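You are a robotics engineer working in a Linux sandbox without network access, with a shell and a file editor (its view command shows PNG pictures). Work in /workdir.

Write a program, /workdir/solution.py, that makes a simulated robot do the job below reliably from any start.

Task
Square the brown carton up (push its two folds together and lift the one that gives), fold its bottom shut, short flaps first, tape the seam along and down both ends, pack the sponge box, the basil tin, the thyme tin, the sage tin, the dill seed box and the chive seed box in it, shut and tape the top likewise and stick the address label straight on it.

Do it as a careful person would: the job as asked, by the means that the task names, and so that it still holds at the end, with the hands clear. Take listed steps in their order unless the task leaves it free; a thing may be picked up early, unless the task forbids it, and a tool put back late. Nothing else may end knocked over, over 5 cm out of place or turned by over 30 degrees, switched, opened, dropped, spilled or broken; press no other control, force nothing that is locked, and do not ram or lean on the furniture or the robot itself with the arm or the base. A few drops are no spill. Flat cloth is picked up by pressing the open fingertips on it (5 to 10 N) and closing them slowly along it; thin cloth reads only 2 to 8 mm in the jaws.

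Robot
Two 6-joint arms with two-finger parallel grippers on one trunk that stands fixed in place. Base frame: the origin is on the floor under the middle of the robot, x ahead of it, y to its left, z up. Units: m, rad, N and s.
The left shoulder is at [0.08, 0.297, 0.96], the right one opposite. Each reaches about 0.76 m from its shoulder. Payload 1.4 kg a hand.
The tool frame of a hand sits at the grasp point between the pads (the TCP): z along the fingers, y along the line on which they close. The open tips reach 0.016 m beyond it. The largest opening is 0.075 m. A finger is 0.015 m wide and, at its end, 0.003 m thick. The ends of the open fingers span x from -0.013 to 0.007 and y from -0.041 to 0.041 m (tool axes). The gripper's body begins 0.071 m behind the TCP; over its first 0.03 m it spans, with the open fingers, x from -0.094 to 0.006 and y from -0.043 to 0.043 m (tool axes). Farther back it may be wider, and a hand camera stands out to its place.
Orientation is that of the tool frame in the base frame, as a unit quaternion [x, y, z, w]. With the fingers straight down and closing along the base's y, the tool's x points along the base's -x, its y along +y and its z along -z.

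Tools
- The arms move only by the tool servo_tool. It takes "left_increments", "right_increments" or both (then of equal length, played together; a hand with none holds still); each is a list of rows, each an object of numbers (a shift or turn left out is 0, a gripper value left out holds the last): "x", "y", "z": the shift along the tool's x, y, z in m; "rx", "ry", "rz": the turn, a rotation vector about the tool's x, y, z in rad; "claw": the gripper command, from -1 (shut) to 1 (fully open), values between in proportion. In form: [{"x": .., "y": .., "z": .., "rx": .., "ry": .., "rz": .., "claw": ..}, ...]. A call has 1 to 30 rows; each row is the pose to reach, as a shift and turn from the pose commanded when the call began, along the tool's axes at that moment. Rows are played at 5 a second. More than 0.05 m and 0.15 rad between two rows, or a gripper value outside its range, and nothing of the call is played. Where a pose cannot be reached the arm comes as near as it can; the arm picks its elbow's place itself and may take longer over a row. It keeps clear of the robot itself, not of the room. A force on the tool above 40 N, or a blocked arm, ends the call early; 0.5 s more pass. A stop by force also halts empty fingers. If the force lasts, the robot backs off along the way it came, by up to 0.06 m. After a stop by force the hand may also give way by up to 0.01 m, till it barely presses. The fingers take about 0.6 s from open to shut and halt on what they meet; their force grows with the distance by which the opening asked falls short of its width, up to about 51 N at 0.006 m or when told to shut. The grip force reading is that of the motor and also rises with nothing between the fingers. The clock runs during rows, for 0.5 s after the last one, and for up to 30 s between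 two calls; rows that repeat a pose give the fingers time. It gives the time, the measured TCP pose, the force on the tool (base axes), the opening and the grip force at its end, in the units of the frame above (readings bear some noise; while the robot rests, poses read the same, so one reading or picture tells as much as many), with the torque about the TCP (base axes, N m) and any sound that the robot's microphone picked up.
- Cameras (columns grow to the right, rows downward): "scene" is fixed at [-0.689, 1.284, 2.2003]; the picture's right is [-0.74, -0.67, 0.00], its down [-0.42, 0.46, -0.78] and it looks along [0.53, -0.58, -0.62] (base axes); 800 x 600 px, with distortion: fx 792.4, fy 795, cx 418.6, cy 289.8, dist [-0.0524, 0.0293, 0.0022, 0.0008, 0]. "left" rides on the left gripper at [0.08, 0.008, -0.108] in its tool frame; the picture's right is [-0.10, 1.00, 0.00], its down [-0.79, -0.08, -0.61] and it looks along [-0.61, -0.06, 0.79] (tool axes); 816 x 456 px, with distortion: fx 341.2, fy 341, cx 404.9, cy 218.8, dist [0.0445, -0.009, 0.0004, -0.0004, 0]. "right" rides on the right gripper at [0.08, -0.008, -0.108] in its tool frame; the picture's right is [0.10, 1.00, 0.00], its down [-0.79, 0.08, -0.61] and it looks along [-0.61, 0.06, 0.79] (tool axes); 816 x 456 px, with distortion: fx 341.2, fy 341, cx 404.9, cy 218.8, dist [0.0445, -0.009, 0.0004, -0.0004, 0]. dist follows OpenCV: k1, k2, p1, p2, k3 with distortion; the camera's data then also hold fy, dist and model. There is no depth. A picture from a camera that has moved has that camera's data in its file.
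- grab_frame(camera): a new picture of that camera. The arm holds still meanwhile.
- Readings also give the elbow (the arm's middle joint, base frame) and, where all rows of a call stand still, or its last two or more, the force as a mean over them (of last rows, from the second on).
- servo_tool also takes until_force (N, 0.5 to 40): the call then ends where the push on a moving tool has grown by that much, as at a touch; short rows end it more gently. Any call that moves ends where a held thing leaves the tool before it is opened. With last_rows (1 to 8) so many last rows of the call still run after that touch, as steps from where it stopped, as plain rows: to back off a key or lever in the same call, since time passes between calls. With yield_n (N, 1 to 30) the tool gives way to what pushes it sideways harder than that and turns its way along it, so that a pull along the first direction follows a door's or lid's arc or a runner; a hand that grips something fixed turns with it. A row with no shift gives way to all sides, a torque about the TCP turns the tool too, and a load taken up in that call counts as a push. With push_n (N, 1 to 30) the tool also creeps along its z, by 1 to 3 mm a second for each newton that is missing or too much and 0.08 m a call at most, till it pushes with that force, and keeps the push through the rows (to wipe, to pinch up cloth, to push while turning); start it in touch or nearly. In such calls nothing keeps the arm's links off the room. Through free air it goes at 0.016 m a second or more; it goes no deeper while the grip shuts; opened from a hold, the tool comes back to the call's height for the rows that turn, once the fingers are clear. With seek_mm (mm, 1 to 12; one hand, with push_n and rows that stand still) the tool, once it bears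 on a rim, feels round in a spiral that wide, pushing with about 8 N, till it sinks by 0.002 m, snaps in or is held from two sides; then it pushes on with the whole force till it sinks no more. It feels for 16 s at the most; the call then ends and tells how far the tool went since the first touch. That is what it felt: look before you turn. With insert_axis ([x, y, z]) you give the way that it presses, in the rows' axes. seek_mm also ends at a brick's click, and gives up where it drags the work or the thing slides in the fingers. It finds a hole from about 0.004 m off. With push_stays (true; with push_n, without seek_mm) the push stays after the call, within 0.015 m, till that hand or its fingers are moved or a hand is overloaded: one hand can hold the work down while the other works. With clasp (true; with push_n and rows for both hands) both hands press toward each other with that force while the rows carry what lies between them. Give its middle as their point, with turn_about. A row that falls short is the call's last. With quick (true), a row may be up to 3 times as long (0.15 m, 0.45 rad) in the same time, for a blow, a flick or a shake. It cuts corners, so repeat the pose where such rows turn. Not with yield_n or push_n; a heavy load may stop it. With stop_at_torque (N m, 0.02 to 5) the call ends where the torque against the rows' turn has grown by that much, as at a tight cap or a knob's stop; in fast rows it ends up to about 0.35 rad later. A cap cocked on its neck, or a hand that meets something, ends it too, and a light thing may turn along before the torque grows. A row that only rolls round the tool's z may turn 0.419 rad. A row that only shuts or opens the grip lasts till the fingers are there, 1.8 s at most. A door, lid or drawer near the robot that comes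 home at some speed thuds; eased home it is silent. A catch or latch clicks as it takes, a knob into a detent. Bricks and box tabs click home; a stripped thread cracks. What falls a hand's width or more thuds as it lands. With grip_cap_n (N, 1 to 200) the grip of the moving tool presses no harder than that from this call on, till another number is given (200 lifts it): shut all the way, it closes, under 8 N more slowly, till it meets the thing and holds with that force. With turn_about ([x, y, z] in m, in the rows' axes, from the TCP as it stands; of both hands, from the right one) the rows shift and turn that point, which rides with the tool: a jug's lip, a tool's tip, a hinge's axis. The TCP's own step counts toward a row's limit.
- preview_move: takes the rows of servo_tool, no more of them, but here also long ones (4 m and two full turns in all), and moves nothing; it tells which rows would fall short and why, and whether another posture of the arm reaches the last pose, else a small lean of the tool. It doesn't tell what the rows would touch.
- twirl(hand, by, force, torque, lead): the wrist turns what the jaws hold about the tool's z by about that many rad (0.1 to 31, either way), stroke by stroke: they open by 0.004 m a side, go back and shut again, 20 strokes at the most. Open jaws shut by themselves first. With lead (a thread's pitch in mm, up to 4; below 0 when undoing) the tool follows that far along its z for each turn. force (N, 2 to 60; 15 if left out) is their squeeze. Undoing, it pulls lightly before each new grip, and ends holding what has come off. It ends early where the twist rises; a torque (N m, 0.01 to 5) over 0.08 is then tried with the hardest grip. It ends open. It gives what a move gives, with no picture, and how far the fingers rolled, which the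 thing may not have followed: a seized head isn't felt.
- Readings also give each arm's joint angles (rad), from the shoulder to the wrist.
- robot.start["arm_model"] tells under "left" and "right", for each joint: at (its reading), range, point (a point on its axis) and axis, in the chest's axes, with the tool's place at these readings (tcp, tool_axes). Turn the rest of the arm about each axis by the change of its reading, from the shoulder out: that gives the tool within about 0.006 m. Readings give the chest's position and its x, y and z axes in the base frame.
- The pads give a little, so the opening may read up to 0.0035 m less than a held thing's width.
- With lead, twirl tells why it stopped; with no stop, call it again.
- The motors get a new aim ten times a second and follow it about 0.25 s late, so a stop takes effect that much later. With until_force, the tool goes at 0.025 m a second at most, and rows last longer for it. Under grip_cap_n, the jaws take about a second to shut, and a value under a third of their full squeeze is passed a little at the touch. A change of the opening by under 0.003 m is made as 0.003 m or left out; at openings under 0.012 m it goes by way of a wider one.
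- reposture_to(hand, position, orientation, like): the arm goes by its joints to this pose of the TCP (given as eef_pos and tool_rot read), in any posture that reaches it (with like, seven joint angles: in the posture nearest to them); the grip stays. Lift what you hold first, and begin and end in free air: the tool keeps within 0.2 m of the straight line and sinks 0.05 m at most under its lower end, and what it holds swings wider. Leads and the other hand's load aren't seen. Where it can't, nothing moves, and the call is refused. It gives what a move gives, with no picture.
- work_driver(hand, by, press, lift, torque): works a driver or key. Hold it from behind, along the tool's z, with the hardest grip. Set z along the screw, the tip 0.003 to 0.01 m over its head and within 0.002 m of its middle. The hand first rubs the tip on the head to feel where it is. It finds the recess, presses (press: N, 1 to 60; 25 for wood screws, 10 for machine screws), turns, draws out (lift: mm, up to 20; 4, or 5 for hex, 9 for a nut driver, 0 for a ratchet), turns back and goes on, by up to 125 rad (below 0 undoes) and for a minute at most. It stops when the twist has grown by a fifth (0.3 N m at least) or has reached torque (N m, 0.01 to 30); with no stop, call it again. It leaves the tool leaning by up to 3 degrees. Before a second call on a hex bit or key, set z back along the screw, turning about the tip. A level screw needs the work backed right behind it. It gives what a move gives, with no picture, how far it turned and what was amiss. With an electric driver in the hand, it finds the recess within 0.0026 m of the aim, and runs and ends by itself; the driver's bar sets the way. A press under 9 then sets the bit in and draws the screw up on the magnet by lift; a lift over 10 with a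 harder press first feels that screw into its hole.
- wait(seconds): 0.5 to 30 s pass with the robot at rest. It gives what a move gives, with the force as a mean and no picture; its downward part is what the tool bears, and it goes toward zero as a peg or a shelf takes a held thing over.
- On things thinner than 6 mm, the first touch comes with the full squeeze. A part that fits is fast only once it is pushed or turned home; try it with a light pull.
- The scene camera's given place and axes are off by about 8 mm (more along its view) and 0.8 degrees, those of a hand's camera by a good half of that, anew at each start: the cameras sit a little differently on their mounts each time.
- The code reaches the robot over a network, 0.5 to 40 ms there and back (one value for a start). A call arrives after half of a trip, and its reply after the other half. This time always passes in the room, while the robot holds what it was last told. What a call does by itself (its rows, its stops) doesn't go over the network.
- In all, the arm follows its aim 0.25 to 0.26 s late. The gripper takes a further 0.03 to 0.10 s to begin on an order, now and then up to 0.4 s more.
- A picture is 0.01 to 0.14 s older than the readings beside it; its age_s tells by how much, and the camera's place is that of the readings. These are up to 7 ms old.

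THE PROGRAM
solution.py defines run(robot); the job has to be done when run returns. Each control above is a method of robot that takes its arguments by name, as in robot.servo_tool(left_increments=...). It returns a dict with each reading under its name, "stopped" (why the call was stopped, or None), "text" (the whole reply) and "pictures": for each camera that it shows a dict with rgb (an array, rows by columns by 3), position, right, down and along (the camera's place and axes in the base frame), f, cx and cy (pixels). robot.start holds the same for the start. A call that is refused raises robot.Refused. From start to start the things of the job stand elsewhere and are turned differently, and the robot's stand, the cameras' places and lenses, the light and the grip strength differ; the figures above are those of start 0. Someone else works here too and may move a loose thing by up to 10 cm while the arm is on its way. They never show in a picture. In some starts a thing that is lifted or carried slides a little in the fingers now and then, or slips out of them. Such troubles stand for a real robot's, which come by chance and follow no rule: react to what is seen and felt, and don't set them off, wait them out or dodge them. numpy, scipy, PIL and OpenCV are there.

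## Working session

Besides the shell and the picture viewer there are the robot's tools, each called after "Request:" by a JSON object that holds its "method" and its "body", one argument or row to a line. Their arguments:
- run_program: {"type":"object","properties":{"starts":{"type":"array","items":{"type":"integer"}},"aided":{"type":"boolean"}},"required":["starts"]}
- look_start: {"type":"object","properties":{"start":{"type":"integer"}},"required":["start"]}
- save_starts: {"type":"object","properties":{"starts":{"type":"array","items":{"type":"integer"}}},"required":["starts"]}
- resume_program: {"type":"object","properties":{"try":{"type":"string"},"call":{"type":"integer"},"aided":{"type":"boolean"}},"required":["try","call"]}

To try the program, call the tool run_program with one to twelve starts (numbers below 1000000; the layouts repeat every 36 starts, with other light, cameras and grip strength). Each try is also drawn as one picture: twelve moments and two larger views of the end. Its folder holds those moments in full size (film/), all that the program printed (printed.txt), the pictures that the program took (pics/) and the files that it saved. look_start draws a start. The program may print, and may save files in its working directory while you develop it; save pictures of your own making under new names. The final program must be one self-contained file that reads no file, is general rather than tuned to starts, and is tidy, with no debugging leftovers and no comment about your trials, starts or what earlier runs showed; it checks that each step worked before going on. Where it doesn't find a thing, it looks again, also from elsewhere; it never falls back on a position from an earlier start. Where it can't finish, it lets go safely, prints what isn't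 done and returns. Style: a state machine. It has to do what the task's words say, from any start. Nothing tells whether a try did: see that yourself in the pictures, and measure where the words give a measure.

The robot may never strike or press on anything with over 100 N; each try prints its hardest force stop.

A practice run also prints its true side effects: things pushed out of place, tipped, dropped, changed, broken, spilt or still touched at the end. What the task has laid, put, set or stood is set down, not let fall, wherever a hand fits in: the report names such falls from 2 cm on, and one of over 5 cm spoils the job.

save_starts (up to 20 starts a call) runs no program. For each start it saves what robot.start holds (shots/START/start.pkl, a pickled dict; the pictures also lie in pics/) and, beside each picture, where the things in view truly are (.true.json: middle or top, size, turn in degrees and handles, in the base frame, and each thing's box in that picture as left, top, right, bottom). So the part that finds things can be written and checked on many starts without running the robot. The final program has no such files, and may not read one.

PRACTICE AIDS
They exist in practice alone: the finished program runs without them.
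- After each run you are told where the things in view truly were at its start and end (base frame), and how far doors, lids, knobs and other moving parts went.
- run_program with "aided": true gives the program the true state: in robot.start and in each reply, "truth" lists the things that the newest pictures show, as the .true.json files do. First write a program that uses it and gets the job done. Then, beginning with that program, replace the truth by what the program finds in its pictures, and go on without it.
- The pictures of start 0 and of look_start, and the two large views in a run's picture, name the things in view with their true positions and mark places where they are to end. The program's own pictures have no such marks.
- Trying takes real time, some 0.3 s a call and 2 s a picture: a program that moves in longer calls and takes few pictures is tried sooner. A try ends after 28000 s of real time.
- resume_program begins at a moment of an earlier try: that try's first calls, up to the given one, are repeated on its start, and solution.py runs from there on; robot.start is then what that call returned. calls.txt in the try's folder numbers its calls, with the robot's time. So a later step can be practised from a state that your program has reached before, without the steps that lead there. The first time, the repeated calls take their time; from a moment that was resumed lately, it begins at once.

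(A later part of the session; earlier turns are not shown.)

```bash
cd /workdir && cat src/a_geometry.py src/b_arms.py src/c_rig.py
```

```text
"""Square up a carton, tape its bottom, pack it, tape its top and label it."""
import contextlib
import copy
import functools
import itertools
import re
from collections import Counter
from dataclasses import dataclass, field, replace
from enum import Enum

import cv2
import numpy as np
from scipy.linalg import block_diag
from scipy.ndimage import maximum_filter
from scipy.optimize import least_squares
from scipy.spatial import ConvexHull
from scipy.spatial.distance import cdist
from scipy.spatial.transform import Rotation

# ------------------------------------------------------------------ geometry

rad, deg, norm = np.radians, np.degrees, np.linalg.norm
X, Y, Z = np.eye(3)


def vec(*values):
    return np.array(values, float)


def unit(v):
    return np.asarray(v, float) / norm(v)


def wrap(angle, period=2 * np.pi):
    return (angle + period / 2) % period - period / 2


def rot(v):
    return Rotation.from_rotvec(v).as_matrix()


def rotvec(R):
    return Rotation.from_matrix(R).as_rotvec()


def Rx(a):
    c, s = np.cos(a), np.sin(a)
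    return np.array([[1.0, 0, 0], [0, c, -s], [0, s, c]])


def Ry(a):
    c, s = np.cos(a), np.sin(a)
    return np.array([[c, 0, s], [0, 1.0, 0], [-s, 0, c]])


def Rz(a):
    c, s = np.cos(a), np.sin(a)
    return np.array([[c, -s, 0], [s, c, 0], [0, 0, 1.0]])


def axes(z, x):
    """The orientation with this z axis whose x axis is nearest to x."""
    z = unit(z)
    x = unit(np.asarray(x, float) - z * np.dot(z, x))
    return np.column_stack([x, np.cross(z, x), z])


def pose(p=(0, 0, 0), R=np.eye(3)):
    T = np.eye(4)
    T[:3, :3], T[:3, 3] = R, p
    return T


def nudge(x):
    """The pose given by a shift and a rotation vector."""
    return pose(x[:3], rot(x[3:6]))


def inv(T):
    return pose(-T[:3, :3].T @ T[:3, 3], T[:3, :3].T)


def apply(T, points):
    return np.asarray(points, float) @ T[:3, :3].T + T[:3, 3]


def shifted(T, d):
    return pose(T[:3, 3] + d, T[:3, :3])


def raised(T, height):
    return shifted(T, Z * height)


def yaw_of(T):
    return np.arctan2(T[1, 0], T[0, 0])


def apart(A, B):
    """Distance and angle between two poses."""
    cosine = (np.trace(A[:3, :3].T @ B[:3, :3]) - 1) / 2
    return norm(A[:3, 3] - B[:3, 3]), np.arccos(np.clip(cosine, -1, 1))


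def blend(A, B, t):
    turn = rotvec(A[:3, :3].T @ B[:3, :3])
    return pose(A[:3, 3] + (B[:3, 3] - A[:3, 3]) * t, A[:3, :3] @ rot(turn * t))


def grid(*ranges):
    return np.array(list(itertools.product(*ranges)), float)


def corners(half):
    return grid(*((-h, h) if h else [0] for h in half))


def balls(points, radius=0.0):
    """Spheres as rows of x, y, z, radius."""
    points = np.atleast_2d(points)
    return np.c_[points, np.full(len(points), radius)]


def carried(T, spheres):
    return np.c_[apply(T, spheres[:, :3]), spheres[:, 3]]


def between(spheres, others):
    return (cdist(spheres[:, :3], others[:, :3]) - spheres[:, 3:] - others[:, 3]).min()


def box_distance(points, T, half):
    """Signed distance of points from the box with pose T."""
    d = np.abs((points - T[:3, 3]) @ T[:3, :3]) - half
    return norm(np.maximum(d, 0), axis=1) + np.minimum(d.max(1), 0)


# ------------------------------------------------------------------ the arms

LEFT, RIGHT = HANDS = ('left', 'right')
SIDE = {LEFT: 1.0, RIGHT: -1.0}
OTHER = {LEFT: RIGHT, RIGHT: LEFT}
DOWN = np.diag([-1.0, 1.0, -1.0])
LIMITS = np.array([[-2.58, 3.02], [-1.536, 2.06], [0.035, 3.054], [-1.536, 1.536], [0.035, 3.107], [-2.06, 2.06]])
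UPPER_ARM, FOREARM, WRIST_LINK = 0.264, vec(-0.06, 0, 0.245), 0.074
WRIST_TO_TCP = vec(0.044, 0, 0.1663)
FINGERTIP = vec(0, 0, 0.016)
JAW = 0.075
STIFFNESS = vec(350, 350, 300, 11, 10.5, 11)
STRETCHED = 0.72  # with its elbow bent less, an arm takes seconds to settle where its motors say it is
RESTING = vec(0, 0.2, 1.7, 1.24, 1.57, 0)
LEVERS = vec(0.45, 0.45, 0.35, 0.25, 0.2, 0.15)


def shoulder(hand):
    return vec(0.06, 0.3 * SIDE[hand], 0.96)


def chain(hand, q):
    """The joints' places, the wrist link's orientation and the tool pose."""
    mirror = -SIDE[hand]
    A = Rz(mirror * q[0])
    top = shoulder(hand) + 0.02 * A[:, 0]
    elbow = top + A @ Ry(q[1])[:, 2] * UPPER_ARM
    knuckle = elbow + A @ Ry(q[1] + q[2]) @ FOREARM
    link = A @ Ry(q[1] + q[2] + q[3])
    wrist = knuckle + link[:, 2] * WRIST_LINK
    R = link @ Rx(mirror * (q[4] - np.pi / 2)) @ Rz(mirror * q[5])
    return (top, elbow, knuckle, wrist), link, pose(wrist + R @ WRIST_TO_TCP, R)


def forward(hand, q):
    return chain(hand, q)[2]


def solve(hand, T):
    """Joint angles for a tool pose, and how far each, and the arm's stretch, keeps from its limit."""
    mirror, R = -SIDE[hand], T[:3, :3]
    wrist = T[:3, 3] - R @ WRIST_TO_TCP - shoulder(hand)
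    azimuth = np.arctan2(wrist[1], wrist[0])
    M = Rz(-azimuth) @ R
    pitch = wrap(np.arctan2(M[0, 2], M[2, 2]) - 2.1) + 2.1
    out = np.hypot(*wrist[:2]) - 0.02 - WRIST_LINK * np.sin(pitch)
    up = wrist[2] - WRIST_LINK * np.cos(pitch)
    a, b, d = UPPER_ARM, norm(FOREARM), np.hypot(out, up)
    bend = np.arccos(np.clip((d * d - a * a - b * b) / (2 * a * b), -1, 1))
    lift = np.arctan2(out, up) - np.arctan2(b * np.sin(bend), a + b * np.cos(bend))
    elbow = bend + np.arctan2(-FOREARM[0], FOREARM[2])
    swing = np.arcsin(np.clip(-M[1, 2], -1, 1))
    q = vec(mirror * azimuth, lift, elbow, pitch - lift - elbow, mirror * swing + np.pi / 2,
            mirror * np.arctan2(M[1, 0], M[1, 1]))
    return q, np.r_[np.minimum(q - LIMITS[:, 0], LIMITS[:, 1] - q), (a + b - 0.002 - d) * 10]


def inverse(hand, T):
    q, margins = solve(hand, T)
    return q, margins.min()


def joint_axes(hand, q):
    (top, elbow, knuckle, wrist), link, T = chain(hand, q)
    mirror, across = -SIDE[hand], link[:, 1]
    origins = np.array([shoulder(hand), top, elbow, knuckle, wrist, wrist])
    return origins, np.array([mirror * Z, across, across, across, mirror * link[:, 0], mirror * T[:3, 2]]), T


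def torques(hand, q, point, force):
    origins, directions, _ = joint_axes(hand, q)
    return np.cross(directions, point - origins) @ force


RESTING_LEVERS = {hand: torques(hand, RESTING, forward(hand, RESTING)[:3, 3], np.eye(3)).T for hand in HANDS}


def droop(hand, q):
    """What the arm's own weight bends each joint beyond its reading."""
    origins, directions, T = joint_axes(hand, q)
    centres = np.r_[(origins[1:4] + origins[2:5]) / 2, [origins[4], origins[4] + T[:3, :3] @ vec(0.005, 0, 0.07)]]
    weights = 9.81 * vec(1.4, 1.0, 0.45, 0.4, 0.75) * (np.arange(1, 6) >= np.arange(6)[:, None])
    moments = weights @ centres - weights.sum(1)[:, None] * origins
    torque = (np.cross(Z, moments) * directions).sum(1)
    return rad(vec(0, 0.03, 0.03, 0.3, 0.3, 0) * torque + vec(0, 0.05, 0.1, 0.15, 0.15, 0.15) * np.tanh(torque / 0.05))


def actual(hand, q, errors):
    """The tool's pose at readings q, given the joints' errors and the tool's shift in the resting posture."""
    return shifted(forward(hand, q + errors[:6] + droop(hand, q)), errors[6:9] - RESTING_LEVERS[hand] @ errors[:6])


def pressing(hand, T, force, point=FINGERTIP):
    """The pose to command so that the soft arm stands at T while a point of the tool exerts a force."""
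    q = inverse(hand, T)[0]
    bent = q + torques(hand, q, apply(T, point), np.asarray(force, float)) / STIFFNESS
    return forward(hand, bent) @ inv(forward(hand, q)) @ T


def reachable(hand, T):
    """T itself, or the pose nearest to it that the arm can take."""
    q, margin = inverse(hand, T)
    if margin > 0.008:
        return T

    def miss(q):
        P = forward(hand, q)
        return np.r_[P[:3, 3] - T[:3, 3], 0.015 * rotvec(P[:3, :3] @ T[:3, :3].T)]

    low, high = LIMITS[:, 0] + 0.008, LIMITS[:, 1] - 0.008
    low[2] = 0.45
    return forward(hand, least_squares(miss, np.clip(q, low + 1e-4, high - 1e-4), bounds=(low, high), max_nfev=25).x)


@functools.lru_cache(maxsize=None)
def hand_parts(width):
    """Spheres round each finger, the plate behind them, the motor and the camera, in the tool's frame."""
    steps = np.linspace(0, 1, 7)[:, None]
    fingers = [np.concatenate([vec(x0, side * (width / 2 + y0), 0.016) * (1 - steps) + vec(x1, side * (width / 2 + y1), -0.056) * steps
                               for x0, x1 in ((0.007, 0.007), (-0.004, -0.045), (-0.014, -0.096))
                               for y0, y1 in ((0, 0), (0.003, 0.028))]) for side in (-1, 1)]
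    slide = 0.045 + 0.28 * width
    plate = grid(np.linspace(-0.094, 0.006, 5), np.linspace(-slide, slide, 5), (-0.06, -0.086))
    camera = apply(pose((0.087, 0, -0.117), Ry(-0.656)), grid((-0.012, 0.012), (-0.02, 0, 0.02), (-0.003, 0.003)))
    return [*map(balls, fingers), balls(plate), balls(grid([-0.044], [0], (-0.11, -0.14, -0.17)), 0.032),
            balls(np.r_[grid((0, 0.025, 0.05), [0], [-0.123]), camera], 0.012)]


def arm_parts(hand, q):
    """The tool's pose, and spheres round the upper arm, the forearm and the wrist."""
    (top, elbow, knuckle, wrist), link, T = chain(hand, q)
    steps, back = np.linspace(0, 1, 7)[:, None], link[:, 0]
    return T, [balls(top + (elbow - top) * steps[2:], 0.05), balls(elbow + (knuckle - elbow) * steps[1:], 0.045),
               balls([wrist, wrist - 0.04 * back, wrist - 0.07 * back, (knuckle + wrist) / 2 - 0.06 * back], 0.036)]


def camera_mount(hand, errors=np.zeros(15)):
    side = SIDE[hand]
    R = axes((-0.609, -0.059 * side, 0.791), (-0.097 * side, 0.9953, 0))
    return pose((0.08, 0.008 * side, -0.1077), R) @ nudge(errors[9:])


# ------------------------------------------------------------------ moving

TABLE = 0.74
HEADROOM = 0.0035  # the hands keep this much above their poses, as the arms are stiff upright and would press hard
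ROW_TIME = 0.2
NO_FORCE, NO_LOAD = np.zeros(3), np.zeros((0, 4))
SHOULDERS = balls([shoulder(hand) + Z * up for hand in HANDS for up in (-0.04, 0.01)], 0.06)


class Trouble(Exception):
    """A step did not work."""


class Slipped(Trouble):
    """A held thing left the fingers."""


class Rig:
    """Both arms, in calibrated poses, and what they must keep clear of."""

    def __init__(self, robot):
        self.robot = robot
        self.reply = robot.start
        self.errors = {hand: np.zeros(15) for hand in HANDS}
        self.aim = {hand: self.at(hand) for hand in HANDS}
        self.adrift, self.astray = set(HANDS), set()
        self.loads = dict.fromkeys(HANDS, NO_LOAD)
        self.obstacles = {'table': (pose((0.7, 0, TABLE - 0.3)), vec(0.5, 1.2, 0.3)),
                          'stand': (pose((0, 0, 0.868)), vec(0.14, 0.48, 0.028)),
                          'column': (pose((0, 0, 0.5)), vec(0.1, 0.1, 0.35)),
                          'mast': (pose((-0.04, 0, 1.3)), vec(0.03, 0.03, 0.4))}
        self.random = np.random.default_rng(0)

    def calibrate(self, errors):
        told = {hand: self.told(hand, self.aim[hand]) for hand in HANDS}
        self.errors = dict(zip(HANDS, errors))
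        self.aim = {hand: self.true(hand, told[hand]) for hand in HANDS}

    def true(self, hand, T):
        """Where the tool is when the motors read T."""
        q = inverse(hand, T)[0]
        return raised(actual(hand, q, self.errors[hand]) @ inv(forward(hand, q)) @ T, -HEADROOM)

    def told(self, hand, T):
        """What the motors read when the tool is at T."""
        guess = T
        for _ in range(3):
            guess = guess @ inv(self.true(hand, guess)) @ T
        return guess

    def reading(self, hand):
        return pose(self.reply[hand + '_eef_pos'], Rotation.from_quat(self.reply[hand + '_tool_rot']).as_matrix())

    def at(self, hand):
        return self.true(hand, self.reading(hand))

    def tip(self, hand):
        return apply(self.at(hand), FINGERTIP)

    def joints(self, hand):
        return np.delete(self.reply[hand + '_joint angles'], 2)

    def width(self, hand):
        return self.reply[hand + '_gripper_width']

    def margin(self, hand, T):
        """How far the joints keep from their limits, and the elbow from being stretched, with the tool at T."""
        q, margin = inverse(hand, T)
        if margin > 0:
            q, margin = inverse(hand, self.told(hand, T))
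        return min(margin, q[2] - STRETCHED)

    def anchor(self, hand):
        """Moves count from the commanded pose, which is not known after a stop: set it to where the hand is."""
        with contextlib.suppress(self.robot.Refused):
            reply, T = self.reply, self.at(hand)
            self.reply = self.robot.reposture_to(hand=hand, position=list(reply[hand + '_eef_pos']), like=list(reply[hand + '_joint angles']),
                                                 orientation=list(reply[hand + '_tool_rot']))
            self.aim[hand] = T
            if not self.reply['stopped']:
                self.adrift.discard(hand)
                self.astray.discard(hand)

    def play(self, rows, opening=None, **options):
        """Play rows of {hand: pose}; opening is {hand: metres between the jaws}, with 0 for shut."""
        elbows = [[inverse(hand, self.told(hand, T))[0][2] for T in (self.aim[hand], rows[-1][hand])] for hand in rows[0]]
        if any(min(ends) < STRETCHED and np.ptp(ends) > 0.05 for ends in elbows):
            rows = rows + rows[-1:] * 10
        while rows:
            for hand in self.adrift & set(rows[0]):
                self.anchor(hand)
            sent = {hand: [reachable(hand, self.told(hand, row[hand])) for row in rows[:30]] for hand in rows[0]}
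            increments = {}
            for hand, poses in sent.items():
                back = inv(self.told(hand, self.aim[hand]))
                steps = [np.r_[D[:3, 3], rotvec(D[:3, :3])].tolist() for D in (back @ T for T in poses)]
                claw = {'claw': min(2 * float(opening[hand]) / JAW - 1, 1)} if hand in (opening or ()) else {}
                increments[hand + '_increments'] = [dict(zip(('x', 'y', 'z', 'rx', 'ry', 'rz'), s), **claw) for s in steps]
            try:
                self.reply = self.robot.servo_tool(**increments, **options)
            except self.robot.Refused as refusal:
                raise Trouble(f'a move was refused: {refusal}')
            stopped = self.reply['stopped']
            short = re.search(r'out of reach.*?row (\d+).*?short by ([\d.]+) m and ([\d.]+) rad', self.reply['text'])
            slip = re.search(r'row (\d+).*left the tool', stopped or '')
            played = int((slip or short).group(1)) if slip or short else min(len(rows), 30)
            nearly = short and float(short.group(2)) <= 0.012 and float(short.group(3)) <= 0.1
            for hand, poses in sent.items():
                self.aim[hand] = self.at(hand) if stopped else self.true(hand, poses[played - 1])
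            if stopped or short:
                (self.astray if nearly and not stopped else self.adrift).update(sent)
            if slip and any(len(self.loads[hand]) for hand in sent):
                raise Slipped('what was held slipped from the fingers')
            if short and not nearly or stopped and not slip:
                raise Trouble('a hand met something' if stopped else 'a pose was out of reach')
            rows = rows[played:]

    def move(self, *stops, speed=0.1, turn=0.5, dwell=0, **options):
        """Move the hands together in straight lines through stops of {hand: pose}."""
        rows, last = [], {hand: self.aim[hand] for stop in stops for hand in stop}
        for stop in stops:
            goal = {**last, **stop}
            seconds = max(max(vec(*apart(last[hand], goal[hand])) / (speed, turn)) for hand in goal)
            count = max(1, int(np.ceil(seconds / ROW_TIME - 0.01)))
            rows += [{hand: blend(last[hand], goal[hand], k / count) for hand in goal} for k in range(1, count + 1)]
            last = goal
        self.play(rows + [last] * dwell, **options)

    def follow(self, hand, *poses, **options):
        self.move(*({hand: T} for T in poses), **options)

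    def grip(self, hand, opening, force=200):
        self.play([{hand: self.aim[hand]}] * 5, {hand: opening}, grip_cap_n=force)

    def wait(self, seconds):
        self.reply = self.robot.wait(seconds=seconds)

    def picture(self, hand):
        return self.robot.grab_frame(camera=hand)['pictures'][hand]

    def parts(self, hand):
        T, links = arm_parts(hand, inverse(hand, self.at(hand))[0])
        return links + [carried(T, part) for part in hand_parts(round(self.width(hand), 3))]

    def shape(self, hand, q, width=None, bare=False):
        T, links = arm_parts(hand, q)
        tool = hand_parts(round(self.width(hand) if width is None else width, 3))
        return np.concatenate([*links, carried(T, np.concatenate([*tool, NO_LOAD if bare else self.loads[hand]]))])

    def gaps(self, spheres, boxes):
        return np.min([box_distance(spheres[:, :3], *box) for box in boxes], axis=0) - spheres[:, 3]

    def around(self, ignore=()):
        return [box for name, box in self.obstacles.items() if not name.startswith(ignore)]

    def clearance(self, hand, q, width=None, ignore=(), other=None):
        """The least distance of an arm from the obstacles and the other arm's spheres, and from the shoulders below its elbow."""
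        spheres = self.shape(hand, q, width)
        gap = min(self.gaps(spheres, self.around(ignore)).min(), between(spheres[5:], SHOULDERS))
        if other is None:
            return gap
        return min(gap, between(spheres, other) - 0.01)

    def eased(self, hand, T, point, boxes, width=0.0, room=0.01, hold=1.0):
        """The pose near T that is within reach and leaves room to the boxes; a point of the tool is held in place."""
        def moved(x):
            return T @ pose(point) @ nudge(x) @ pose(-point)

        def faults(x):
            q, margins = solve(hand, moved(x))
            tight = np.maximum(room - self.gaps(self.shape(hand, q, width, bare=True), boxes), 0)
            return np.r_[hold * x[:3], 0.025 * x[3:], tight, 0.3 * np.maximum(0.08 - margins, 0)]

        if not faults(np.zeros(6)).any():
            return T
        return moved(least_squares(faults, np.zeros(6), x_scale=[0.1] * 3 + [1] * 3, max_nfev=20, ftol=1e-3).x)

    def poised(self, hand, T, force=NO_FORCE, point=FINGERTIP, width=0.0):
        """The command that has a point of the tool, placed as at T, exert a force on the carton."""
        T = self.eased(hand, T, point, self.around(('carton', 'table')), width, room=0.008, hold=5)
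        return pressing(hand, T, force, point)

    def standing(self, hand):
        return self.shape(hand, inverse(hand, self.at(hand))[0])

    def plan(self, hand, start, goal):
        """Joint waypoints from start to goal that keep clear of everything, or None."""
        other = self.standing(OTHER[hand])
        ends = [(q, self.clearance(hand, q, other=other)) for q in (start, goal)]

        def length(a, b):
            return norm((a - b) * LEVERS, axis=-1)

        def free(a, b):
            for q in np.linspace(a, b, int(length(a, b) / 0.015) + 2)[1:]:
                need = min(0.035, *(gap + 0.15 * length(q, end) for end, gap in ends)) - 0.004
                if self.clearance(hand, q, other=other) < need:
                    return False
            return True

        if free(start, goal):
            return [start, goal]
        trees = [[start]], [[goal]]
        low = np.maximum(np.minimum(start, goal) - 0.9, LIMITS[:, 0] + 0.09)
        high = np.minimum(np.maximum(start, goal) + 0.9, LIMITS[:, 1] - 0.09)
        for attempt in range(1500):
            grown, far = trees[attempt % 2], trees[1 - attempt % 2]
            sample = self.random.uniform(low, high)
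            branch = min(grown, key=lambda path: length(path[-1], sample))
            q = branch[-1] + (sample - branch[-1]) * min(1, 0.12 / length(branch[-1], sample))
            if not free(branch[-1], q):
                continue
            grown.append(branch + [q])
            near = min(far, key=lambda path: length(path[-1], q))
            if free(q, near[-1]):
                path = (grown[-1] + near[::-1])[::-1 if attempt % 2 else 1]
                short = [start]
                while len(path) > 1:
                    skip = next(k for k in range(len(path) - 1, 0, -1) if k == 1 or free(path[0], path[k]))
                    path = path[skip:]
                    short.append(path[0])
                return short
        return None

    def travel(self, hand, T, opening=None, speed=0.22, dwell=0):
        """Take a hand through free air to T; its jaws close on the way, or open once it is there."""
        if hand in self.astray | self.adrift:
            self.anchor(hand)
        T = self.true(hand, reachable(hand, self.told(hand, T)))
        path = self.plan(hand, inverse(hand, self.aim[hand])[0], inverse(hand, T)[0])
        if path is None:
            raise Trouble(f'no free way for the {hand} hand')
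        rows = []
        for a, b in zip(path, path[1:]):
            fine = [forward(hand, q) for q in np.linspace(a, b, 21)]
            seconds = 20 * max(max(vec(*apart(A, B)) / (speed, 3 * speed)) for A, B in zip(fine, fine[1:]))
            pace = np.ones(int(seconds / ROW_TIME) + 3)
            pace[[1, -2]], pace[[0, -1]] = 0.7, 0.35
            rows += [{hand: forward(hand, a + (b - a) * t)} for t in np.cumsum(pace) / pace.sum()]
        widening = opening is not None and opening > self.width(hand) + 0.003
        self.play(rows + rows[-1:] * dwell, None if opening is None or widening else {hand: opening})
        if widening:
            self.grip(hand, opening)

    def back_off(self, hand, room=0.03):
        """Draw a hand straight away from whatever it is near."""
        for _ in range(3):
            T, other = self.at(hand), self.standing(OTHER[hand])

            def clear(T):
                q, margin = inverse(hand, T)
                return self.clearance(hand, q, other=other) + min(margin, 0)

            if clear(T) > room:
                return
            ways = [Z, -T[:3, 2]] + [unit(Rz(a) @ vec(1, 0, up)) for a in rad(range(0, 360, 45)) for up in (0.2, 1.2)]
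            way = max(ways, key=lambda way: sum(clear(shifted(T, way * step)) for step in (0.01, 0.02, 0.04)))
            with contextlib.suppress(Trouble):
                self.follow(hand, shifted(T, way * 0.04), speed=0.06)
```

```bash
cd /workdir && cat src/d_sight.py src/e_things.py
```

```text
# ------------------------------------------------------------------ pictures and calibration

ERROR_SIZES = np.r_[rad([0.25, 0.4, 0.6, 2.5, 1.5, 1.5]), [0.003] * 3, [0.003, 0.003, 0.004], rad([0.6] * 3)]
WOBBLE = np.r_[[0.0006] * 3, rad([0.12] * 3)]


BINS = 12  # directions of edges that are told apart


def edge_filter(angle):
    y, x = np.mgrid[-7:8, -7:8]
    across, along = x * np.cos(angle) + y * np.sin(angle), y * np.cos(angle) - x * np.sin(angle)
    kernel = across * np.exp(-0.5 * (across ** 2 + (along / 2.6) ** 2))
    return (kernel / (kernel * across).sum()).astype('float32')


def sharp_edges(rgb):
    """For each direction, the pixels on a sharp edge; the wood's grain and shadows are too soft to count."""
    tones = np.log(rgb.astype('float32') + 15) @ np.float32([[0.3, 1, 0.5], [0.5, -1, 0.5], [0.2, 0, -1]])
    tones -= cv2.GaussianBlur(tones, (0, 0), 3)
    angles = np.arange(BINS) * np.pi / BINS
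    slopes = np.array([np.sqrt(cv2.transform(cv2.filter2D(tones, -1, edge_filter(a)) ** 2, np.ones((1, 3)))) for a in angles])
    found = []
    for angle, slope, facing in zip(angles, slopes, slopes > 0.85 * slopes.max(0)):
        grain = cv2.blur(slope, (31, 31))
        for _ in range(3):
            grain = cv2.blur(np.minimum(slope, 2.2 * grain), (31, 31))
        sharpness = slope / (grain + 0.0003)
        beside = [cv2.warpAffine(slope, np.float32([[1, 0, side * np.cos(angle)], [0, 1, side * np.sin(angle)]]), slope.shape[::-1])
                  for side in (-1, 1)]
        lobes = cv2.dilate(slope, (np.abs(edge_filter(angle)) > 0.001).astype('uint8'))
        ridge = facing & (sharpness > 2.2) & (slope >= np.maximum(*beside)) & (slope > 0.4 * lobes)
        labels = cv2.connectedComponents(ridge.astype('uint8'))[1]
        weights = np.bincount(labels[ridge], np.minimum(sharpness[ridge], 6) - 2, labels.max() + 1)
        found.append((weights > 14)[labels])
    return found


class View:
    """A hand camera's picture and the pose that it was taken from."""

    def __init__(self, picture, hand, q, errors, opening, other_arm):
        self.rgb, self.hand, self.q, self.opening, self.other_arm = picture['rgb'], hand, q, opening, other_arm
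        self.lens = np.array([[picture['f'], 0, picture['cx']], [0, picture['fy'], picture['cy']], [0, 0, 1]])
        self.dist = np.array(picture['dist'], float)
        self.place(errors)
        self.maps = {}

    def place(self, errors):
        self.pose = actual(self.hand, self.q, errors) @ camera_mount(self.hand, errors)
        return self.pose

    def slopes(self, pixels):
        return cv2.undistortPoints(np.array(pixels, float).reshape(-1, 1, 2), self.lens, self.dist).reshape(-1, 2)

    def rays(self, pixels):
        slopes = self.slopes(pixels)
        return np.c_[slopes, np.ones(len(slopes))] @ self.pose[:3, :3].T

    def at_height(self, pixels, height):
        rays, eye = self.rays(pixels), self.pose[:3, 3]
        return eye + rays * ((height - eye[2]) / rays[:, 2:])

    def project(self, points):
        """Pixels of points; far outside the picture for those that the lens does not cover."""
        x, y, depth = np.moveaxis((np.asarray(points, float) - self.pose[:3, 3]) @ self.pose[:3, :3], -1, 0)
        x, y = (a / np.maximum(depth, 1e-4) for a in (x, y))
        k1, k2, p1, p2, k3 = self.dist
        r = x * x + y * y
        gain = 1 + r * (k1 + r * (k2 + r * k3))
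        bent = np.stack([x * gain + 2 * p1 * x * y + p2 * (r + 2 * x * x), y * gain + 2 * p2 * x * y + p1 * (r + 2 * y * y)], -1)
        covered = r < 1.3 * norm(self.lens[:2, 2] / self.lens[0, 0]) ** 2
        return np.where(covered[..., None], bent * self.lens.diagonal()[:2] + self.lens[:2, 2], -1e4)

    def free(self):
        """The pixels that the robot does not hide."""
        mask, tool = np.ones(self.rgb.shape[:2], 'uint8'), self.pose @ inv(camera_mount(self.hand))
        rim = np.r_[np.eye(3), -np.eye(3), corners((0.58,) * 3)]
        for part in [carried(tool, part) for part in hand_parts(round(self.opening, 3))[:3]] + self.other_arm:
            local = apply(inv(self.pose), (part[:, None, :3] + (part[:, None, 3:] + 0.002) * rim).reshape(-1, 3))
            local = local[local[:, 2] > 0.01]
            if len(local):
                pixels = local[:, :2] / local[:, 2:] * self.lens.diagonal()[:2] * 1.01 + self.lens[:2, 2]
                cv2.fillConvexPoly(mask, cv2.convexHull(pixels.astype('int32')), 0)
        return cv2.erode(mask, np.ones((7, 7)), borderValue=0) > 0

    def edge_distance(self):
        """For each direction, how far a pixel is from an edge, in quarter pixels."""
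        maps = [cv2.distanceTransform((~(edges & self.free)).astype('uint8'), cv2.DIST_L2, 3) for edges in sharp_edges(self.rgb)]
        return (4 * np.minimum(maps, 63)).astype('uint8')

    def likeness(self, tint):
        """How like a tint, which is the logarithms of red and blue over green, each pixel is."""
        if tint not in self.maps:
            tones = np.log(cv2.blur(self.rgb, (3, 3)).astype('float32') + 12)
            misses = ((tones[..., ::2] - tones[..., 1:2] - np.float32(tint)) ** 2).sum(-1)
            self.maps[tint] = (100 * np.exp(-0.5 * misses / (0.07 + 0.12 * norm(vec(*tint) - (0.1, -0.1))) ** 2) * self.free).astype('int8')
        return self.maps[tint]

    def evidence(self, width):
        """For each direction, how much nearer than by chance a pixel is to an edge, in hundredths."""
        if width not in self.maps:
            nearness = (100 * np.exp(-0.5 * (np.arange(256) / 4 / width) ** 2)).astype('float32')
            self.maps[width] = np.array([(near - cv2.blur(near, (51, 51))) * self.free for near in nearness[self.edge_distance]], 'int8')
        return self.maps[width]


def find_tracks(views):
    """Marks seen in three or more views, each as rows of view number and the two slopes of its ray."""
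    sift = cv2.SIFT_create(nfeatures=2500, contrastThreshold=0.012)
    greys = [cv2.cvtColor(view.rgb, cv2.COLOR_RGB2GRAY) for view in views]
    spots, marks = [], []
    for grey, view in zip(greys, views):
        same = np.array([g for g, other in zip(greys, views) if other.hand == view.hand])
        gripper = (np.percentile(same, 80, axis=0) < 0.55 * np.median(same) + 15).astype('uint8')
        gripper[420:] = 1
        free = cv2.resize(1 - cv2.dilate(gripper, np.ones((11, 11))), None, fx=2, fy=2)
        even = np.clip(grey * (120 / np.median(grey)), 0, 255).astype('uint8')
        keys, words = sift.detectAndCompute(cv2.resize(even, None, fx=2, fy=2, interpolation=cv2.INTER_CUBIC), free)
        spots.append(view.slopes(np.array([key.pt for key in keys]) / 2 - 0.375))
        marks.append(np.sqrt(words / words.sum(1, keepdims=True)))
    parent = {}

    def root(a):
        while parent.setdefault(a, a) != a:
            a = parent[a]
        return a

    for i, j in itertools.combinations(range(len(views)), 2):
        likeness = marks[i] @ marks[j].T
        rows, best = np.arange(len(likeness)), likeness.argmax(1)
        mutual, top = likeness.argmax(0)[best] == rows, likeness[rows, best]
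        likeness[rows, best] = 0
        good = np.flatnonzero(mutual & (1 - top < 0.6 * (1 - likeness.max(1))))
        if len(good) >= 15:
            fits = cv2.findEssentialMat(spots[i][good], spots[j][best[good]], np.eye(3), cv2.RANSAC, 0.999, 0.0024)[1]
            for a in good[fits.ravel() > 0] if fits is not None and fits.sum() >= 12 else ():
                parent[root((i, a))] = root((j, best[a]))
    groups = {}
    for a in list(parent):
        groups.setdefault(root(a), []).append(a)
    return [np.array([(i, *spots[i][k]) for i, k in group]) for group in groups.values()
            if len({i for i, _ in group}) == len(group) >= 3]


def meeting_point(eyes, rays):
    """Where rays come nearest to each other, and how well that is defined."""
    rays = rays / norm(rays, axis=1, keepdims=True)
    across = np.eye(3) - rays[:, :, None] * rays[:, None, :]
    total = across.sum(0)
    return np.linalg.solve(total + 1e-9 * np.eye(3), np.einsum('nij,nj->i', across, eyes)), np.linalg.eigvalsh(total)[0]


def adjust(views, tracks):
    """Bundle adjustment: both arms' errors and the marks' places."""
    count, arms = len(views), [HANDS.index(view.hand) for view in views]
    errors, wobble = np.zeros((2, 15)), np.zeros((count, 6))

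    def cameras():
        return np.array([view.place(errors[arm]) @ nudge(w) for view, arm, w in zip(views, arms, wobble)])

    C, points, seen = cameras(), [], []
    for track in tracks:
        i = track[:, 0].astype(int)
        rays = np.einsum('nij,nj->ni', C[i, :3, :3], np.c_[track[:, 1:], np.ones(len(i))])
        point, spread = meeting_point(C[i, :3, 3], rays)
        if spread > 0.02 and 0.2 < point[0] < 1.2 and 0.6 < point[2] < 1.3 and (((point - C[i, :3, 3]) * rays).sum(1) > 0.1).all():
            seen.append(np.c_[track, np.full(len(i), len(points))])
            points.append(point)
    if len(points) < 50:
        raise Trouble('too few marks to calibrate on')
    seen, points = np.concatenate(seen), np.array(points)
    i, slopes, j = seen[:, 0].astype(int), seen[:, 1:3], seen[:, 3].astype(int)
    sizes, pixel = np.r_[ERROR_SIZES, ERROR_SIZES, np.tile(WOBBLE, count)], 0.5 / views[0].lens[0, 0]
    for step in range(22):
        C = cameras()
        local = np.einsum('nji,nj->ni', C[i, :3, :3], points[j] - C[i, :3, 3])
        depth = np.maximum(local[:, 2:], 0.05)
        miss = (local[:, :2] / depth - slopes) / pixel
        weight = 1 / (1 + (norm(miss, axis=1) / max(1.2, 60 * 0.7 ** step)) ** 2)
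        lens = np.concatenate([np.eye(2) / depth[:, None], (-local[:, :2] / depth ** 2)[:, :, None]], axis=2) / pixel
        by_camera = np.concatenate([-lens, np.cross(lens, local[:, None])], axis=2)
        by_point = lens @ C[i, :3, :3].transpose(0, 2, 1)
        Wc, Wp = (J.transpose(0, 2, 1) * weight[:, None, None] for J in (by_camera, by_point))
        Hp, gp = np.tile(10 * np.eye(3), (len(points), 1, 1)), np.zeros((len(points), 3))
        Hc, gc, joint = np.zeros((count, 6, 6)), np.zeros((count, 6)), np.zeros((len(points), count, 6, 3))
        np.add.at(Hp, j, Wp @ by_point)
        np.add.at(gp, j, (Wp @ miss[:, :, None])[..., 0])
        np.add.at(Hc, i, Wc @ by_camera)
        np.add.at(gc, i, (Wc @ miss[:, :, None])[..., 0])
        joint[j, i] = Wc @ by_point
        joint, Hp = joint.reshape(len(points), count * 6, 3), np.linalg.inv(Hp)
        H = block_diag(*Hc) - np.tensordot(joint @ Hp, joint, ([0, 2], [0, 2]))
        g = gc.ravel() - np.einsum('pij,pj->i', joint @ Hp, gp)
        M = np.c_[np.zeros((count * 6, 30)), np.eye(count * 6)]
        for k, (view, arm) in enumerate(zip(views, arms)):
            moved = [view.place(errors[arm] + change) for change in np.eye(15) * 1e-5]
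            moved = inv(view.place(errors[arm])) @ moved
            M[k * 6:k * 6 + 6, arm * 15:arm * 15 + 15] = np.c_[moved[:, :3, 3], rotvec(moved[:, :3, :3])].T / 1e-5
        change = -np.linalg.solve(M.T @ H @ M + np.diag(sizes ** -2), M.T @ g + np.r_[errors.ravel(), wobble.ravel()] / sizes ** 2)
        errors += change[:30].reshape(2, 15)
        wobble += change[30:].reshape(count, 6)
        points -= np.einsum('pij,pj->pi', Hp, gp + np.einsum('pji,j->pi', joint, M @ change))
    for view, camera in zip(views, cameras()):
        view.pose = camera
    return errors, points[np.bincount(j, weight > 0.5) >= 3]


# ------------------------------------------------------------------ the things on the table

WALL, END = 0.0785, 0.1135  # half the carton's outer width and length
BOARD, FLAP, HEIGHT = 0.0035, 0.075, 0.1
TAPE, SHUT = 0.024, rad(80)  # half the tape's width; only tape keeps a long flap farther in than this
SPRUNG = rad((52, 90, 52, 90))  # where the folded flaps come to rest
BOTTOM_UP, UPRIGHT = TABLE + 0.176, TABLE + 0.103  # heights of the upper crease
TRAY_TOP = TABLE + 0.009
TRAY = vec(0.095, 0.135, 0.0045)
POSTER_LEAN = rad(30)

GUN_HEIGHT, HANDLE_WIDTH = TABLE + 0.038, 0.022
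ROLLER, GUN_CENTRE, GUN_WEIGHT = vec(0.141, -0.05, 0), vec(0.035, 0, -0.005), vec(0, 0, 2.9)
GUN_SHAPE = np.r_[balls(grid(np.linspace(-0.137, -0.02, 6), [-0.017], [0]), 0.017),
                  balls([(0.04 + 0.03 * np.cos(a), 0.012 + 0.03 * np.sin(a), 0) for a in rad(range(0, 360, 45))], 0.027),
                  balls(grid((0.1, 0.125), [-0.04], [0]), 0.027)]
LABEL = vec(0.057, 0.038, 0)
LABEL_ON_FEEDER = pose((-0.005, -0.137, 0.046))  # from the tape gun's place
LABEL_PLACE = pose((-0.036, 0, 0.003), Rz(np.pi / 2))  # from the middle of the carton's top


@dataclass(eq=False)
class Ware:
    """One of the goods: its size has y where the jaws close; then come its place on the tray and where it goes in the carton."""
    name: str
    tint: tuple
    size: np.ndarray
    on_tray: tuple
    across: float
    along: float
    base: float = 0.0

    @property
    def round(self):
        return self.size[0] == self.size[1]


# The goods lie near the carton's middle, where they leave the short flaps room to be folded well in.
TIN = vec(0.05, 0.05, 0.032)
WARES = [Ware('sponge box', (0.62, -0.8), vec(0.08, 0.052, 0.042), (-0.047, 0.082), -0.008, 0.005),
         Ware('basil tin', (-0.18, -0.52), TIN, (0.05, -0.088), 0.04, 0.033),
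         Ware('thyme tin', (0.28, 0.2), TIN, (0.05, 0), 0.04, -0.032),
         Ware('sage tin', (-0.1, 0.1), TIN, (0.05, 0.088), -0.04, 0, base=0.041),
         Ware('dill seed box', (0.3, -1.1), vec(0.06, 0.042, 0.024), (-0.047, -0.09), 0.04, 0, base=0.03),
         Ware('chive seed box', (0.53, -0.03), vec(0.042, 0.06, 0.024), (-0.047, -0.008), 0.035, 0, base=0.054)]


def standing_at(x, y, yaw, z=TABLE):
    return pose((x, y, z), Rz(yaw))


def under(T, z):
    """Where a thing comes to stand if it drops from T."""
    return standing_at(T[0, 3], T[1, 3], yaw_of(T), z)


def gun_boxes(T):
    return {'gun roll': (T @ pose((0.04, 0.012, 0)), vec(0.05, 0.05, 0.029)),
            'gun nose': (T @ pose((0.11, -0.035, 0)), vec(0.045, 0.03, 0.029)),
            'gun handle': (T @ pose((-0.08, -0.017, 0)), vec(0.073, 0.013, 0.018))}


class Lie(Enum):
    """How the carton rests on the table."""
    TUBE = 'on a long wall, open at both ends'
    BOTTOM_UP = 'bottom up'
    ON_SIDE = 'on a long wall, with its bottom shut'
    UPRIGHT = 'upright'


@dataclass
class Carton:
    """The carton's place on the table, how far it is opened, and how far its upper flaps are folded in."""
    place: np.ndarray
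    lie: Lie = Lie.TUBE
    opening: float = rad(2)
    flaps: np.ndarray = field(default_factory=lambda: np.zeros(4))  # far, left, near, right

    @property
    def gaping(self):
        return self.flaps[::2].max() < rad(40)

    @property
    def shut(self):
        return self.flaps[::2].min() > SHUT

    @property
    def crease(self):
        return raised(self.place, (BOTTOM_UP if self.lie is Lie.BOTTOM_UP else UPRIGHT) - TABLE)

    @property
    def bounds(self):
        """The lowest and highest corner of a box round it, in the frame of its place."""
        reach = HEIGHT / 2 + FLAP
        if self.lie is Lie.TUBE:
            over, up = 0.152 * np.cos(self.opening), 0.152 * np.sin(self.opening)
            return vec(-reach, -END - max(over, 0), 0), vec(reach, END - min(over, 0), up + 2 * BOARD)
        if self.lie is Lie.ON_SIDE:
            return vec(-reach, -END, 0), vec(HEIGHT / 2 + BOARD, END, 2 * WALL)
        return vec(-WALL, -END, 0), vec(WALL, END, self.crease[2, 3] - TABLE + max(FLAP * np.cos(self.flaps.min()), BOARD))

    @property
    def box(self):
        """A box round it, with room for flaps that lean out."""
        low, high = self.bounds
        out = FLAP * np.sin(np.maximum(-self.flaps.reshape(2, 2).min(0), 0))
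        return self.place @ pose((low + high) / 2), (high - low) / 2 + (*out, 0)


class Bench:
    """What is known of the things on the table, kept as the rig's obstacles."""

    def __init__(self, rig):
        self.obstacles = rig.obstacles
        self.marks = np.zeros((0, 2))
        self.station = self.gun = self.tray = self.carton = None
        self.cartons, self.wares = (), {}

    def stands_on_table(self, T, half):
        self.marks = np.r_[self.marks, apply(T, corners(half))[:, :2]]

    def on_the_table(self, points):
        """How far points lie inside the part of the table that things were seen to stand on."""
        planes = ConvexHull(self.marks).equations
        return -(points[:, :2] @ planes[:, :2].T + planes[:, 2]).max()

    def set_poster(self, foot):
        self.obstacles['poster'] = foot @ pose(R=Ry(POSTER_LEAN)) @ pose((0.1, 0, 0.15)), vec(0.1, 0.215, 0.155)
        self.stands_on_table(foot, (0, 0.21, 0))

    def set_tray(self, T):
        self.tray = raised(T, TRAY[2])
        self.obstacles['tray'] = self.tray, TRAY
        self.stands_on_table(T, TRAY)
        for ware in WARES:
            self.set_ware(ware, self.tray @ pose((*ware.on_tray, TRAY[2] + ware.size[2] / 2)))

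    def set_station(self, T):
        """T is the tape gun's own place, on a board that it shares with the label feeder."""
        self.station = T
        board = T @ pose((0, -0.068, -0.0335)), vec(0.165, 0.135, 0.0045)
        edge = apply(board[0], corners(board[1]))[:, 1].min()
        self.obstacles.update({'board': board, 'feeder': (T @ pose((0.008, -0.137, 0.01)), vec(0.075, 0.06, 0.039)),
                               'wall': (pose((0.5, edge - 0.235, 1.2)), vec(1, 0.2, 1))})
        self.stands_on_table(*board)

    def set_gun(self, T):
        self.gun = T
        self.forget('gun')
        if T is not None:
            self.obstacles.update(gun_boxes(T))

    def set_ware(self, ware, T):
        self.wares[ware.name] = T
        self.forget(ware.name)
        if T is not None:
            self.obstacles[ware.name] = T, ware.size / 2

    def set_carton(self, *cartons):
        """The first is how the carton should be, any others are how it may be."""
        self.carton, self.cartons = cartons[0], cartons
        self.forget('carton')
        self.obstacles.update({f'carton {k}': carton.box for k, carton in enumerate(cartons)})

    def forget(self, prefix):
        for name in [name for name in self.obstacles if name.startswith(prefix)]:
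            del self.obstacles[name]
```

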